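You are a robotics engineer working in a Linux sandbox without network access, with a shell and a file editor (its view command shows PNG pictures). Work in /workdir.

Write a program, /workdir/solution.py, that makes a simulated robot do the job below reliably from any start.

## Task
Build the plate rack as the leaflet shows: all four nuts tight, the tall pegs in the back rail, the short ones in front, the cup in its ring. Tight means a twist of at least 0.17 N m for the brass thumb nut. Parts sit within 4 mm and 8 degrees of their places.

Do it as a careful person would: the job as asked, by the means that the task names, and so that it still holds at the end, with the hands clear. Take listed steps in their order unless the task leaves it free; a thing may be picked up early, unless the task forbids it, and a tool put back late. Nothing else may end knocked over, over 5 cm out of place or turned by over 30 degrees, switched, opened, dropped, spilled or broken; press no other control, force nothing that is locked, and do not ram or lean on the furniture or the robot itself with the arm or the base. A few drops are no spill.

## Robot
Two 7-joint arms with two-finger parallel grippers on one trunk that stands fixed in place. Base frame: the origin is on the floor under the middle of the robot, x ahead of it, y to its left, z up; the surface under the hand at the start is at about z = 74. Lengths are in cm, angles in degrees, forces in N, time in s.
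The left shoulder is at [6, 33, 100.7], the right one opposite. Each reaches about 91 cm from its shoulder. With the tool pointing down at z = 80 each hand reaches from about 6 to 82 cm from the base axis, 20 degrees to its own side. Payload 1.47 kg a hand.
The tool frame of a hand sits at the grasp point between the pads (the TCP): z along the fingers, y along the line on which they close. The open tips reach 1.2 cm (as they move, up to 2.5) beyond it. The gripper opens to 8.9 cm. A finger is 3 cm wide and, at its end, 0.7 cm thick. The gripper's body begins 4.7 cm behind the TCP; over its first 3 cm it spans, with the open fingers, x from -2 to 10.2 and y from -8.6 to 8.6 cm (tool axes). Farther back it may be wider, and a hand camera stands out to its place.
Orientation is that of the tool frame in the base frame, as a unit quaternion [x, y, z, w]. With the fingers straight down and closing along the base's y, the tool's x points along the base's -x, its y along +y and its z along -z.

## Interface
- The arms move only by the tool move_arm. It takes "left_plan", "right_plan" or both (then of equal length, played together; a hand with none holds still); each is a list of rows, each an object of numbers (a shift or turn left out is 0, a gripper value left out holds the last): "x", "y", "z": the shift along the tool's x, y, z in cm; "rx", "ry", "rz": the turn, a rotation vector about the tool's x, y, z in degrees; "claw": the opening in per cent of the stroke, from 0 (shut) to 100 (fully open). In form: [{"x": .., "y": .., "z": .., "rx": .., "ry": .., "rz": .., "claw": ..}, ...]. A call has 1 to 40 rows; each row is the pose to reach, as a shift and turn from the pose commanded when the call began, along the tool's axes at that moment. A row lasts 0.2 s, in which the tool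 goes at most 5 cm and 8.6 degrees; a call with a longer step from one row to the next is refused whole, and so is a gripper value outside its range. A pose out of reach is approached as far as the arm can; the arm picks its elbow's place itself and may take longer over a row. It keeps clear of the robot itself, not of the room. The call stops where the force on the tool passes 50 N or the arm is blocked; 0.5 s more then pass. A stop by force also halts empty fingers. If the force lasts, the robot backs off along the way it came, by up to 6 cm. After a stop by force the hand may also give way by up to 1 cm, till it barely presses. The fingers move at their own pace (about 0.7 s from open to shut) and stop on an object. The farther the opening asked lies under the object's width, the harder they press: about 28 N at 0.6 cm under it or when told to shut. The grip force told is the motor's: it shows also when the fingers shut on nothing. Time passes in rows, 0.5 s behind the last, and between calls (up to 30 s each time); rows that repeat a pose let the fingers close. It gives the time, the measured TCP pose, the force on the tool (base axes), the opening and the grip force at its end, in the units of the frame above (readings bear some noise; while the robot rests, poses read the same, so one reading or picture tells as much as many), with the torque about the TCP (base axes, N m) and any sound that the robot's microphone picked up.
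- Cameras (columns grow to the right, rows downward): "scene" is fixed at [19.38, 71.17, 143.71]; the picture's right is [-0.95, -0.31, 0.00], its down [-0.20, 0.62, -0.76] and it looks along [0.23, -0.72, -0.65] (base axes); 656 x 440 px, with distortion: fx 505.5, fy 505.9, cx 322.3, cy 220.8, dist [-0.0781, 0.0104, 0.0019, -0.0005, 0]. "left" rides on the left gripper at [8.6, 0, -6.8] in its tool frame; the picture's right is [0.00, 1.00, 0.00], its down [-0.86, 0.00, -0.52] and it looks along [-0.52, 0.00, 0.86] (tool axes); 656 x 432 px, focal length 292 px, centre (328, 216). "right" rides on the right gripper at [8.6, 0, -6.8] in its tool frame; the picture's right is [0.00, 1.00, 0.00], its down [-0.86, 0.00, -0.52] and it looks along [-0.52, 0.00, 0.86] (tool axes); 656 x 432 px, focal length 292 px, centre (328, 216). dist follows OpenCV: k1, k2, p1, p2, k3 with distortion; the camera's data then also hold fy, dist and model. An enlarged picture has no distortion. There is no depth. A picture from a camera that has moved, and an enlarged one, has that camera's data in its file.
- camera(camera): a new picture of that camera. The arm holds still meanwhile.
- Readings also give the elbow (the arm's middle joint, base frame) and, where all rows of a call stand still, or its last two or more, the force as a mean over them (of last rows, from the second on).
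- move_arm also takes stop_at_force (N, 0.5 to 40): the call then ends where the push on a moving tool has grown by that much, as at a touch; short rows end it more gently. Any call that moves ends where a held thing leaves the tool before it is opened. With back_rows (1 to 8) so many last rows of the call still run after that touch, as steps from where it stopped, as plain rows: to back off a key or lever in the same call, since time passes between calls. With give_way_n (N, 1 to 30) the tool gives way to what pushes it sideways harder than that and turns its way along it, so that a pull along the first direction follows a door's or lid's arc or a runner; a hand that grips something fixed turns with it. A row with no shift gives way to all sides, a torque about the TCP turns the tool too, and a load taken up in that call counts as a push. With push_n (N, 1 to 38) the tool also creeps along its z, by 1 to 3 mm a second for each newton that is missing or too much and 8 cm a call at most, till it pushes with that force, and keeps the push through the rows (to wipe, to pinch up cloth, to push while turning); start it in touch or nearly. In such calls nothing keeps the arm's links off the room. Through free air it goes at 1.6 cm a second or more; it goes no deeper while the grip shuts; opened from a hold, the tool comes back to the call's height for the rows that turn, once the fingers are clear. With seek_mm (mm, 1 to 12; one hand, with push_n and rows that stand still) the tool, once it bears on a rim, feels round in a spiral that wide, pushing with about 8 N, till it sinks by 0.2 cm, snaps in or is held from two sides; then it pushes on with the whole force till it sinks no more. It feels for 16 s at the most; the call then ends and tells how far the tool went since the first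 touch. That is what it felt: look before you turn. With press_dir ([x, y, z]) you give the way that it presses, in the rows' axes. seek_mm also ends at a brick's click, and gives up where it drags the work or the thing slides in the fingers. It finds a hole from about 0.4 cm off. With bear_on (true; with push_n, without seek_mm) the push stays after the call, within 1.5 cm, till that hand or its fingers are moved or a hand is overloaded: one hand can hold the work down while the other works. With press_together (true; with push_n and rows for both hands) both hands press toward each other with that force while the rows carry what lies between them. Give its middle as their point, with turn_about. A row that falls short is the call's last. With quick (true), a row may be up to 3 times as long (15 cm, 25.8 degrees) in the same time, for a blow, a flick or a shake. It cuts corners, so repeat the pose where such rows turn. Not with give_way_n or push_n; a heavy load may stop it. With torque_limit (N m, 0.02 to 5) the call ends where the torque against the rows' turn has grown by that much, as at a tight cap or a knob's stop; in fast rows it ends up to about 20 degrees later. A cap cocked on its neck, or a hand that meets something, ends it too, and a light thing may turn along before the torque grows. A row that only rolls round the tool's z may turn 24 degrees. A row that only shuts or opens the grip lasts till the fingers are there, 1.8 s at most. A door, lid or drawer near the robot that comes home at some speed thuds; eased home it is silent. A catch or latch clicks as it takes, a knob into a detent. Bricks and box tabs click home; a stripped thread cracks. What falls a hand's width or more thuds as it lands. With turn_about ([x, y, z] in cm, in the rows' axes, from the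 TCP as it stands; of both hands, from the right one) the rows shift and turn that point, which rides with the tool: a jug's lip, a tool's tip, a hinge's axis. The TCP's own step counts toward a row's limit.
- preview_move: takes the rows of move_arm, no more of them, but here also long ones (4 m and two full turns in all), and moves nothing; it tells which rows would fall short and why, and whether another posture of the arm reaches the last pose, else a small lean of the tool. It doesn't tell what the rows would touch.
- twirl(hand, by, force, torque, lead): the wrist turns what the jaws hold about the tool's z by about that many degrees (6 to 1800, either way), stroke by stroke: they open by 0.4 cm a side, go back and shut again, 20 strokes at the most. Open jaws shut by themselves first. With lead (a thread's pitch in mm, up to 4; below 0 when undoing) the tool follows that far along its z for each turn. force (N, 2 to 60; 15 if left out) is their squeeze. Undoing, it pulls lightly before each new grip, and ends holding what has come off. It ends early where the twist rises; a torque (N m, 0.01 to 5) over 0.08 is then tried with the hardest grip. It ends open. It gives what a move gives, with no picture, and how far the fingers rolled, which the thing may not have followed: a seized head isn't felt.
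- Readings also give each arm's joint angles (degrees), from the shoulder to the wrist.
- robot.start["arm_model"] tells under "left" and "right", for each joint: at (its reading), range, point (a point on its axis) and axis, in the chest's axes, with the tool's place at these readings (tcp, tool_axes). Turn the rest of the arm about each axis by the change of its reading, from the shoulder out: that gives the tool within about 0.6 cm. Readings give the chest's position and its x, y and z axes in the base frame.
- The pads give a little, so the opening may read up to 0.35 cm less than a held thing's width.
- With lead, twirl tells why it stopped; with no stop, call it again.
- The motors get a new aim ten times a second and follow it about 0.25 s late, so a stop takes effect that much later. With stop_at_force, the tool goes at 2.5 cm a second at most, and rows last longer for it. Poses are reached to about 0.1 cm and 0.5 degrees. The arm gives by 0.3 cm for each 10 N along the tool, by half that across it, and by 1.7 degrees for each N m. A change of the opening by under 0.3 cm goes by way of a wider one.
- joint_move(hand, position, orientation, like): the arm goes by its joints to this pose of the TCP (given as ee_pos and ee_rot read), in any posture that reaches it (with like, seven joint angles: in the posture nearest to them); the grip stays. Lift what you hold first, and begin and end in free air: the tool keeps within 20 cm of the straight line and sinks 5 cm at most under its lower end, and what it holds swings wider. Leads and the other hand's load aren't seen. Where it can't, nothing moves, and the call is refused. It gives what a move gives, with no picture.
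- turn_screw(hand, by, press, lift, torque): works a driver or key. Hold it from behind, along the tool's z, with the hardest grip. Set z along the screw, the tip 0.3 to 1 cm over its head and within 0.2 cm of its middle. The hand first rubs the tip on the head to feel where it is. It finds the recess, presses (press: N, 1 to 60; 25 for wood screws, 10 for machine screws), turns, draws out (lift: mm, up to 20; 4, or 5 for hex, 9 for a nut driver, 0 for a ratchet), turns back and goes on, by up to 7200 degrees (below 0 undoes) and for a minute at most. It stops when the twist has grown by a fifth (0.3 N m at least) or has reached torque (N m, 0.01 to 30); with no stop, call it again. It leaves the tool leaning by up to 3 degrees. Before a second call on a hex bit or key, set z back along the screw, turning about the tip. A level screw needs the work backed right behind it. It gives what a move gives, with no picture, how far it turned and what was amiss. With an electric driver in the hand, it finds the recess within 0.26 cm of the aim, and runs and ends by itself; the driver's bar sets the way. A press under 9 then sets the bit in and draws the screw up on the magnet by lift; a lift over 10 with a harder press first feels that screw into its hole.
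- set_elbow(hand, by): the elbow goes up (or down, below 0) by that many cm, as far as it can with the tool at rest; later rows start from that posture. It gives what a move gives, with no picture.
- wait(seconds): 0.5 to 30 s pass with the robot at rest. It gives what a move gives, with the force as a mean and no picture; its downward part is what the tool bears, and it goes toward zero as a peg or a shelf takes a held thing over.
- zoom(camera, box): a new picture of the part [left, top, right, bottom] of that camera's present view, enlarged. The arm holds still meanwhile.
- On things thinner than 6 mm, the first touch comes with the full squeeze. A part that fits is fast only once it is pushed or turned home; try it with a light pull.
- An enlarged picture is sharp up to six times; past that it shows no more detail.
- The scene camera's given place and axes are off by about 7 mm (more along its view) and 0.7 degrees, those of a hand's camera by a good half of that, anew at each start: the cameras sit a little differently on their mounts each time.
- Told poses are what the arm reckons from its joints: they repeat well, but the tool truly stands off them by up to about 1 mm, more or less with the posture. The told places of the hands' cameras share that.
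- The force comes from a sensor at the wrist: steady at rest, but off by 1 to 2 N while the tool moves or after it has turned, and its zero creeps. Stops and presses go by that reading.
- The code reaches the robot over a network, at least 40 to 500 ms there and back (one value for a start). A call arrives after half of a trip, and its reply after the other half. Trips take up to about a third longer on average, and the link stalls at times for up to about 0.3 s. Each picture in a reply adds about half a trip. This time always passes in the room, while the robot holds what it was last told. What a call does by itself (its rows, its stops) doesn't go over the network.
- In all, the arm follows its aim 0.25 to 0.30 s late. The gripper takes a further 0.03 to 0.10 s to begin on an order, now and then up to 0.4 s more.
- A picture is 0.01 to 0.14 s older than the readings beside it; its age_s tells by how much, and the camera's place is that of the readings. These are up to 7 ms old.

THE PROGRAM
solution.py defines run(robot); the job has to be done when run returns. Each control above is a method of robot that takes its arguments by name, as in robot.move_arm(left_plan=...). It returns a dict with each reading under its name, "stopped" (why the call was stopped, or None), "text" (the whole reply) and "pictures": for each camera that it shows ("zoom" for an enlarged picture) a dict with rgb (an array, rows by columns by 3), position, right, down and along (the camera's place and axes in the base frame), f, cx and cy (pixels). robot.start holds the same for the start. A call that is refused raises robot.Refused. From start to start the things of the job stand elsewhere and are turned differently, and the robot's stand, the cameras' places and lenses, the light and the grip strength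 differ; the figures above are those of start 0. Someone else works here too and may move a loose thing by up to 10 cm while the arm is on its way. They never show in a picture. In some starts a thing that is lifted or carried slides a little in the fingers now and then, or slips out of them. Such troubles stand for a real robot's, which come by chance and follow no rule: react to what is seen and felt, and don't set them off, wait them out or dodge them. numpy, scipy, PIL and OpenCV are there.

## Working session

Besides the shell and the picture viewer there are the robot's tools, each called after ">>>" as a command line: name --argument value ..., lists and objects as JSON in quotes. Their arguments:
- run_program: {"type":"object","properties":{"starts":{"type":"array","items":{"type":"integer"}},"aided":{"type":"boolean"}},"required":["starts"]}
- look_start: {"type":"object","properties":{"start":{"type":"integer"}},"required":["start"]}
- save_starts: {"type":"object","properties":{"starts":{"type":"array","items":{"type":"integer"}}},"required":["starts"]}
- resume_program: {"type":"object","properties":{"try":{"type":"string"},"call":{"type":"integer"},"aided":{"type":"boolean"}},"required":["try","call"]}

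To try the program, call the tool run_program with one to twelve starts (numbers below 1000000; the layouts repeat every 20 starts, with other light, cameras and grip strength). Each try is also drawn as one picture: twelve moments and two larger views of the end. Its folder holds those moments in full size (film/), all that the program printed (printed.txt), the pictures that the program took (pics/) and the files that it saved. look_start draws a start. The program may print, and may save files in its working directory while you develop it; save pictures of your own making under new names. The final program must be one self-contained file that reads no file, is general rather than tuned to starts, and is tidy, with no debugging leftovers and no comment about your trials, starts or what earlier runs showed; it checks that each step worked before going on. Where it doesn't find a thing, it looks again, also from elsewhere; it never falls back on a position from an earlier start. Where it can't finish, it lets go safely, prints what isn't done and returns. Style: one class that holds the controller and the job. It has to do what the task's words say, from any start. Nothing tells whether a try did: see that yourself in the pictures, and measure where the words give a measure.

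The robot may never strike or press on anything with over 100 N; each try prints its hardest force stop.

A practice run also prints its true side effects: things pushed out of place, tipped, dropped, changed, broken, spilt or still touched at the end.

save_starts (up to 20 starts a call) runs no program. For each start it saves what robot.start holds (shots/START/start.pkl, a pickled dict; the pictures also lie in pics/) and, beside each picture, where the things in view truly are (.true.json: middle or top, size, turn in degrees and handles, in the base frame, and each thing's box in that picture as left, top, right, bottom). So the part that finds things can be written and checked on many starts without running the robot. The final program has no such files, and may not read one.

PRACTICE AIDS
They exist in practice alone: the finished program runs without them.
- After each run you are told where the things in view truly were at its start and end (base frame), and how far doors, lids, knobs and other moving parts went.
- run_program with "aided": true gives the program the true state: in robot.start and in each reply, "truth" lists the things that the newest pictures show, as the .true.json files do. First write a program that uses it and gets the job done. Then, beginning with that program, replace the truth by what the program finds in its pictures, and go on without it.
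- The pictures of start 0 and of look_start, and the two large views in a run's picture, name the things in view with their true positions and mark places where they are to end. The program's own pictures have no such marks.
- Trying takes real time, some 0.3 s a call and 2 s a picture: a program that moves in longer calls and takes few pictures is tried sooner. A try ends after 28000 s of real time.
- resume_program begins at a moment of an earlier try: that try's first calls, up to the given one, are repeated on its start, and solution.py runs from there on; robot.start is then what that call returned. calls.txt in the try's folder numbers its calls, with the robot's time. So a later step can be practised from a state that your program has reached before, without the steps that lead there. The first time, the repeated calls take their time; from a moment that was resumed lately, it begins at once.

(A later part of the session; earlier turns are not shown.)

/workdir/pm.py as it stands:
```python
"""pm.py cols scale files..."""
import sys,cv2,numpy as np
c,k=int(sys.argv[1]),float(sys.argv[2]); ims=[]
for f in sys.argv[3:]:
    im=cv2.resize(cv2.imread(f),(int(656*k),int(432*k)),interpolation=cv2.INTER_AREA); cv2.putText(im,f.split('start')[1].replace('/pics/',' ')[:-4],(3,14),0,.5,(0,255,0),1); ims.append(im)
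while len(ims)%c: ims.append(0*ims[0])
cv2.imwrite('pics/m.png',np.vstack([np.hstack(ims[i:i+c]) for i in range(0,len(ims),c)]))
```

View /workdir/pics/ends.png

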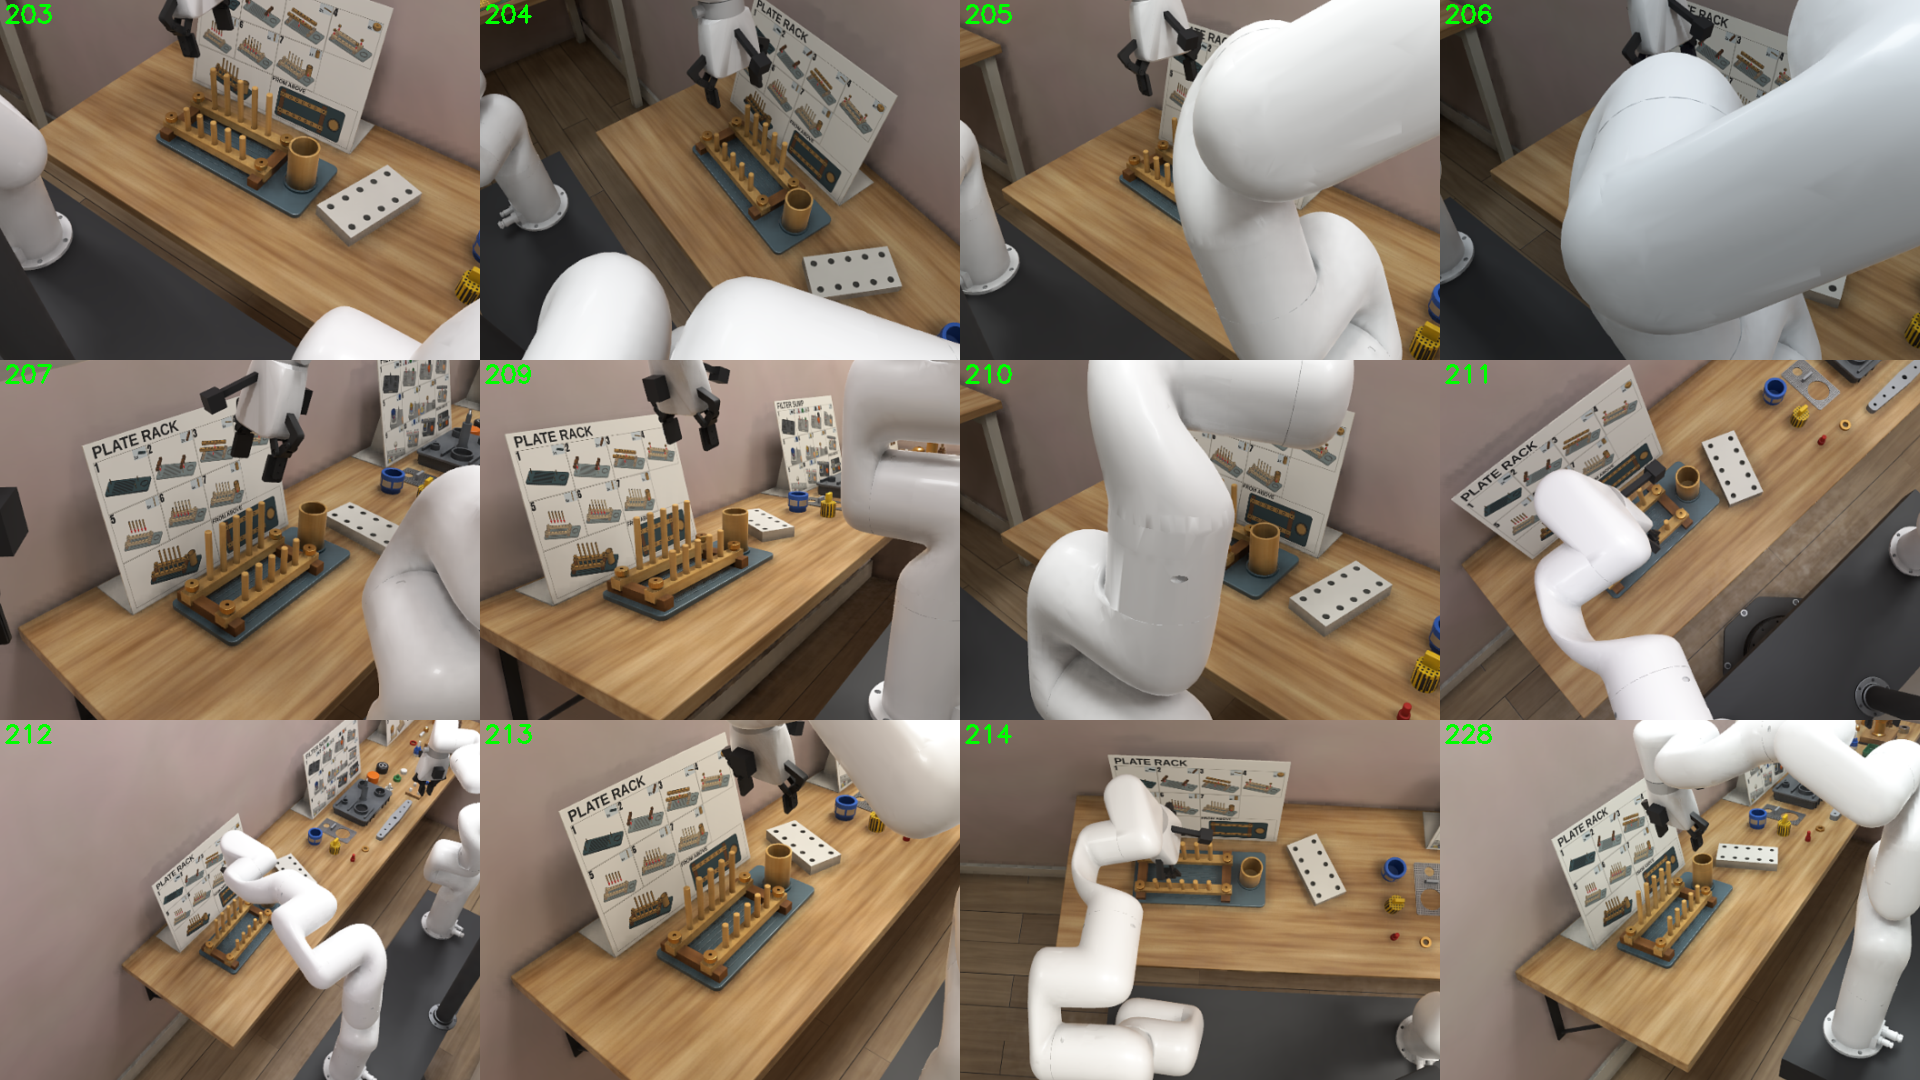

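```bash
cd /workdir && F=""; for d in runs/036_start*; do F="$F $(ls $d/pics/*.png | grep -v zoom | sort -t/ -k4 -n | tail -1)"; done; echo $F; python3 pm.py 3 1 $F; sed -n 150,175p runs/036_start203/calls.txt | cut -c1-260
```

```text
runs/036_start203/pics/619_left.png runs/036_start204/pics/730_left.png runs/036_start205/pics/717_left.png runs/036_start206/pics/668_left.png runs/036_start207/pics/702_right.png runs/036_start209/pics/680_left.png runs/036_start210/pics/771_right.png runs/036_start211/pics/768_left.png runs/036_start212/pics/677_left.png runs/036_start213/pics/709_left.png runs/036_start214/pics/674_left.png runs/036_start228/pics/694_left.png
150 288.2 s move_arm
151 289.3 s move_arm
152 292.1 s move_arm
153 293.4 s move_arm
154 295.6 s move_arm
155 296.6 s move_arm
156 299.5 s move_arm
157 300.5 s move_arm
158 302.8 s move_arm
159 303.8 s move_arm
160 306.7 s move_arm
161 307.7 s move_arm
162 309.9 s move_arm
163 311.0 s move_arm
164 313.8 s move_arm
165 314.9 s move_arm
166 317.4 s move_arm
167 318.4 s move_arm
168 320.2 s move_arm
169 321.3 s move_arm
170 322.3 s move_arm
171 323.4 s move_arm
172 325.2 s move_arm
173 325.3 s zoom
174 331.2 s move_arm
175 331.3 s zoom
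```

View /workdir/pics/m.png

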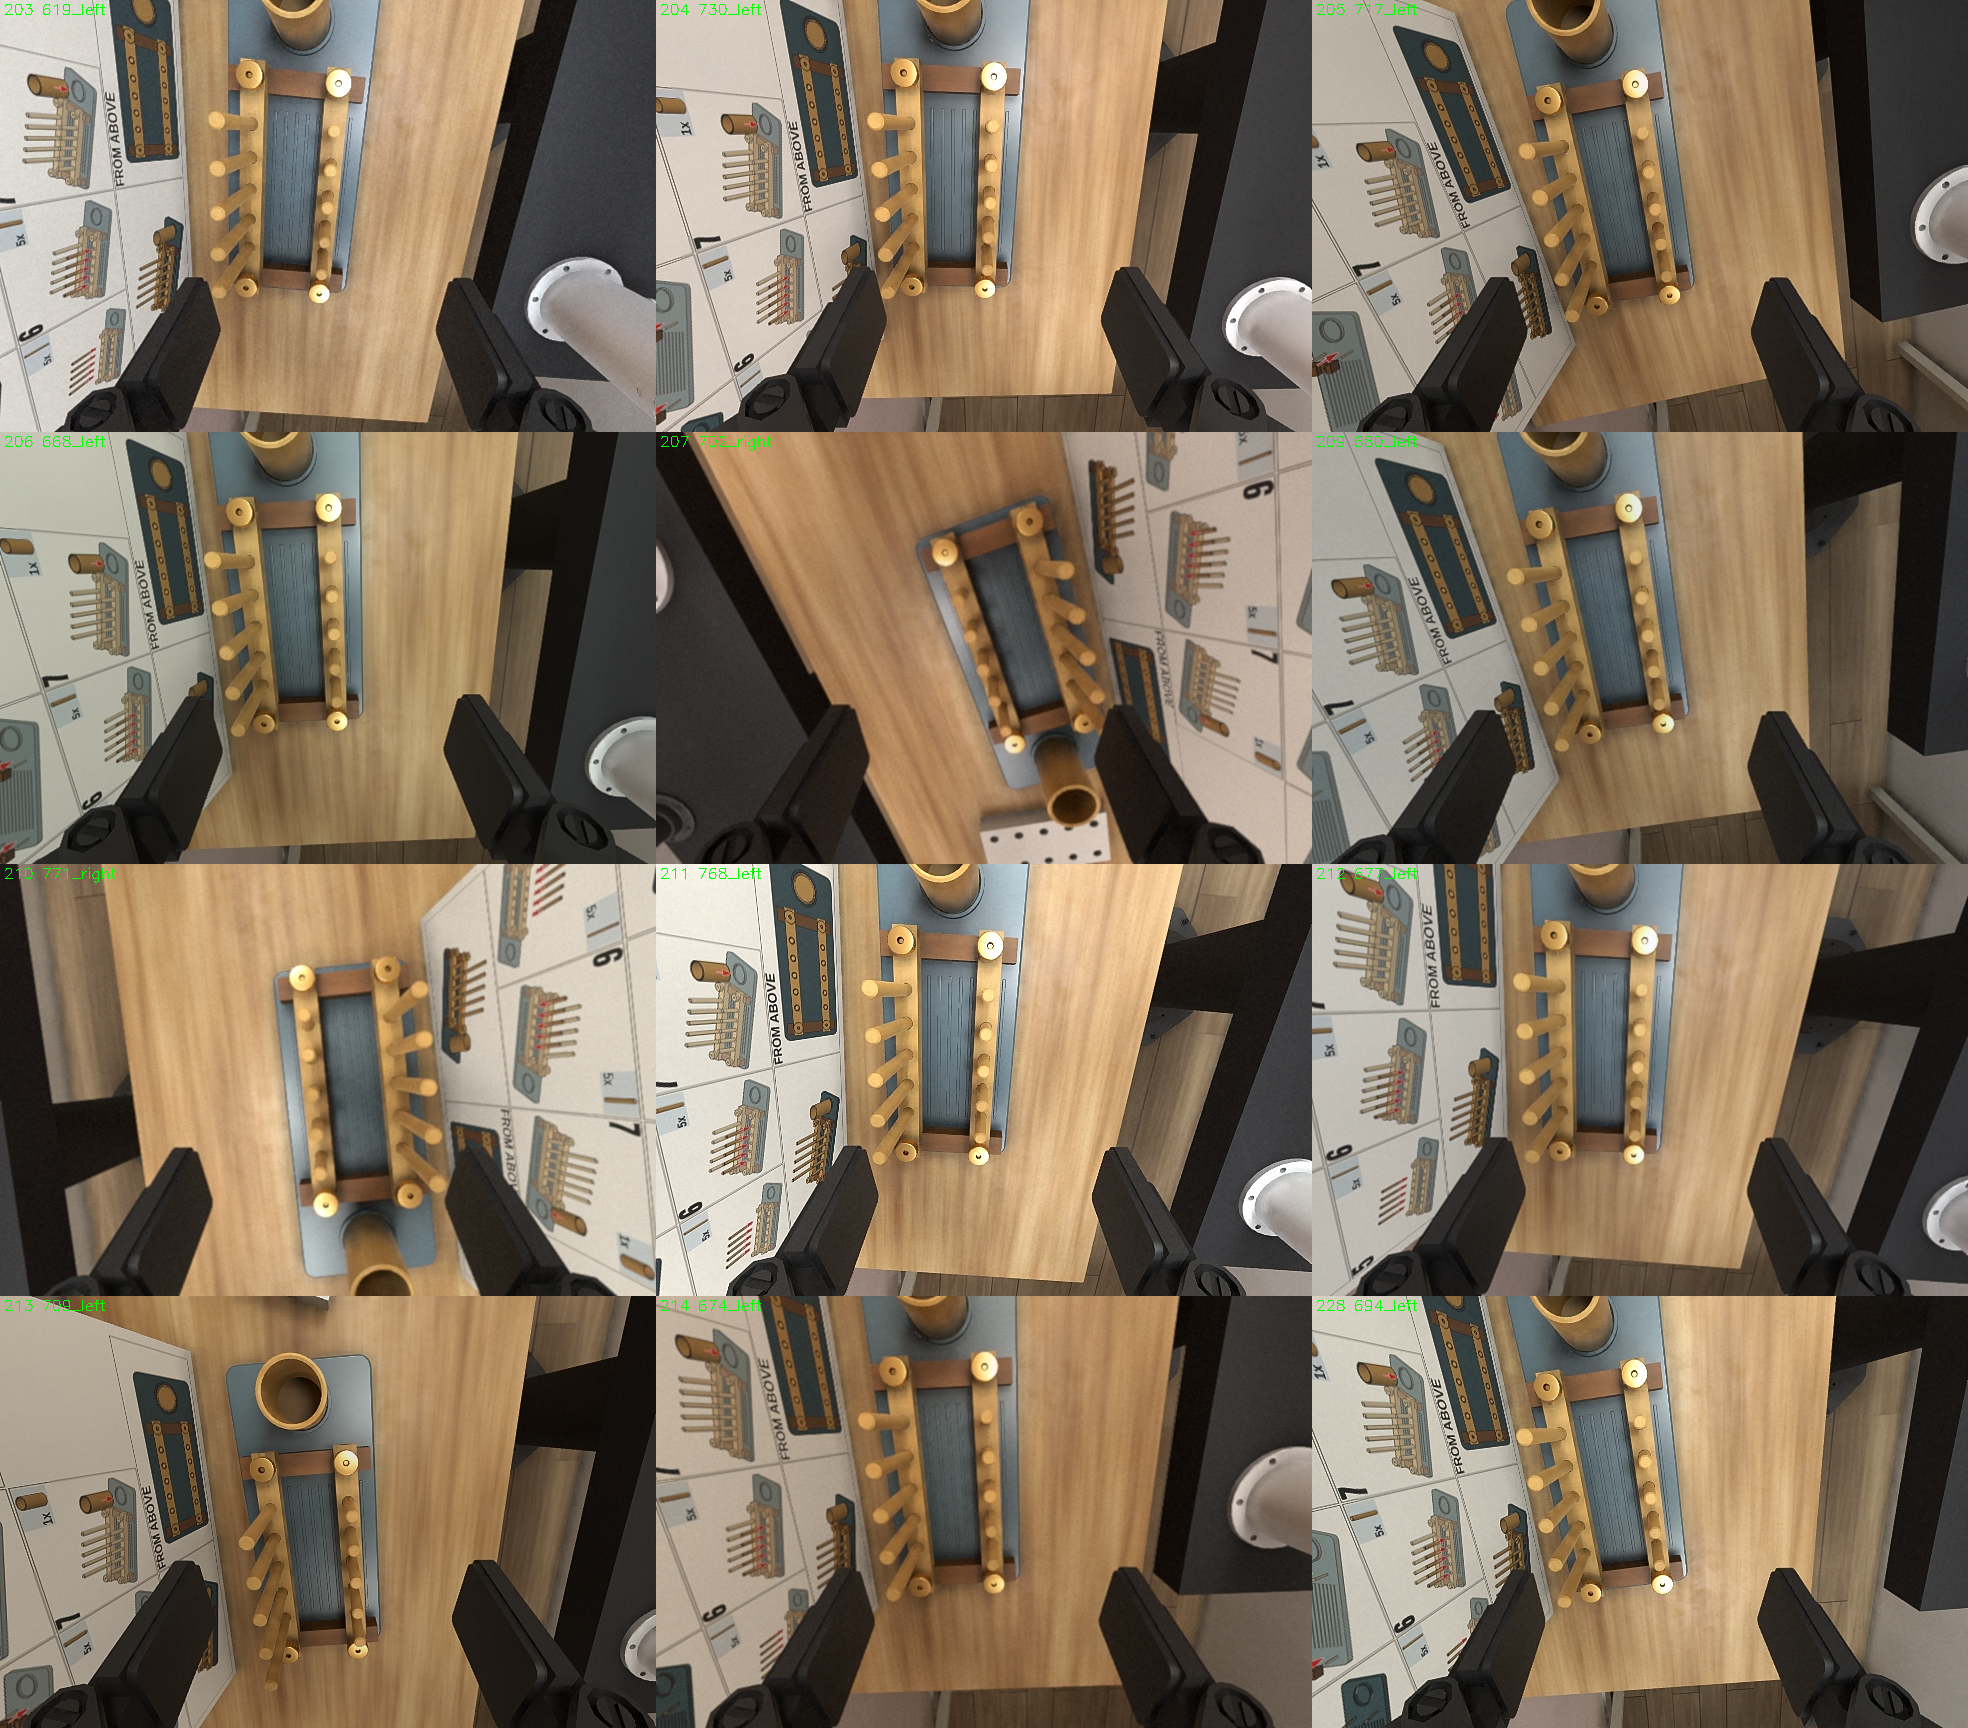

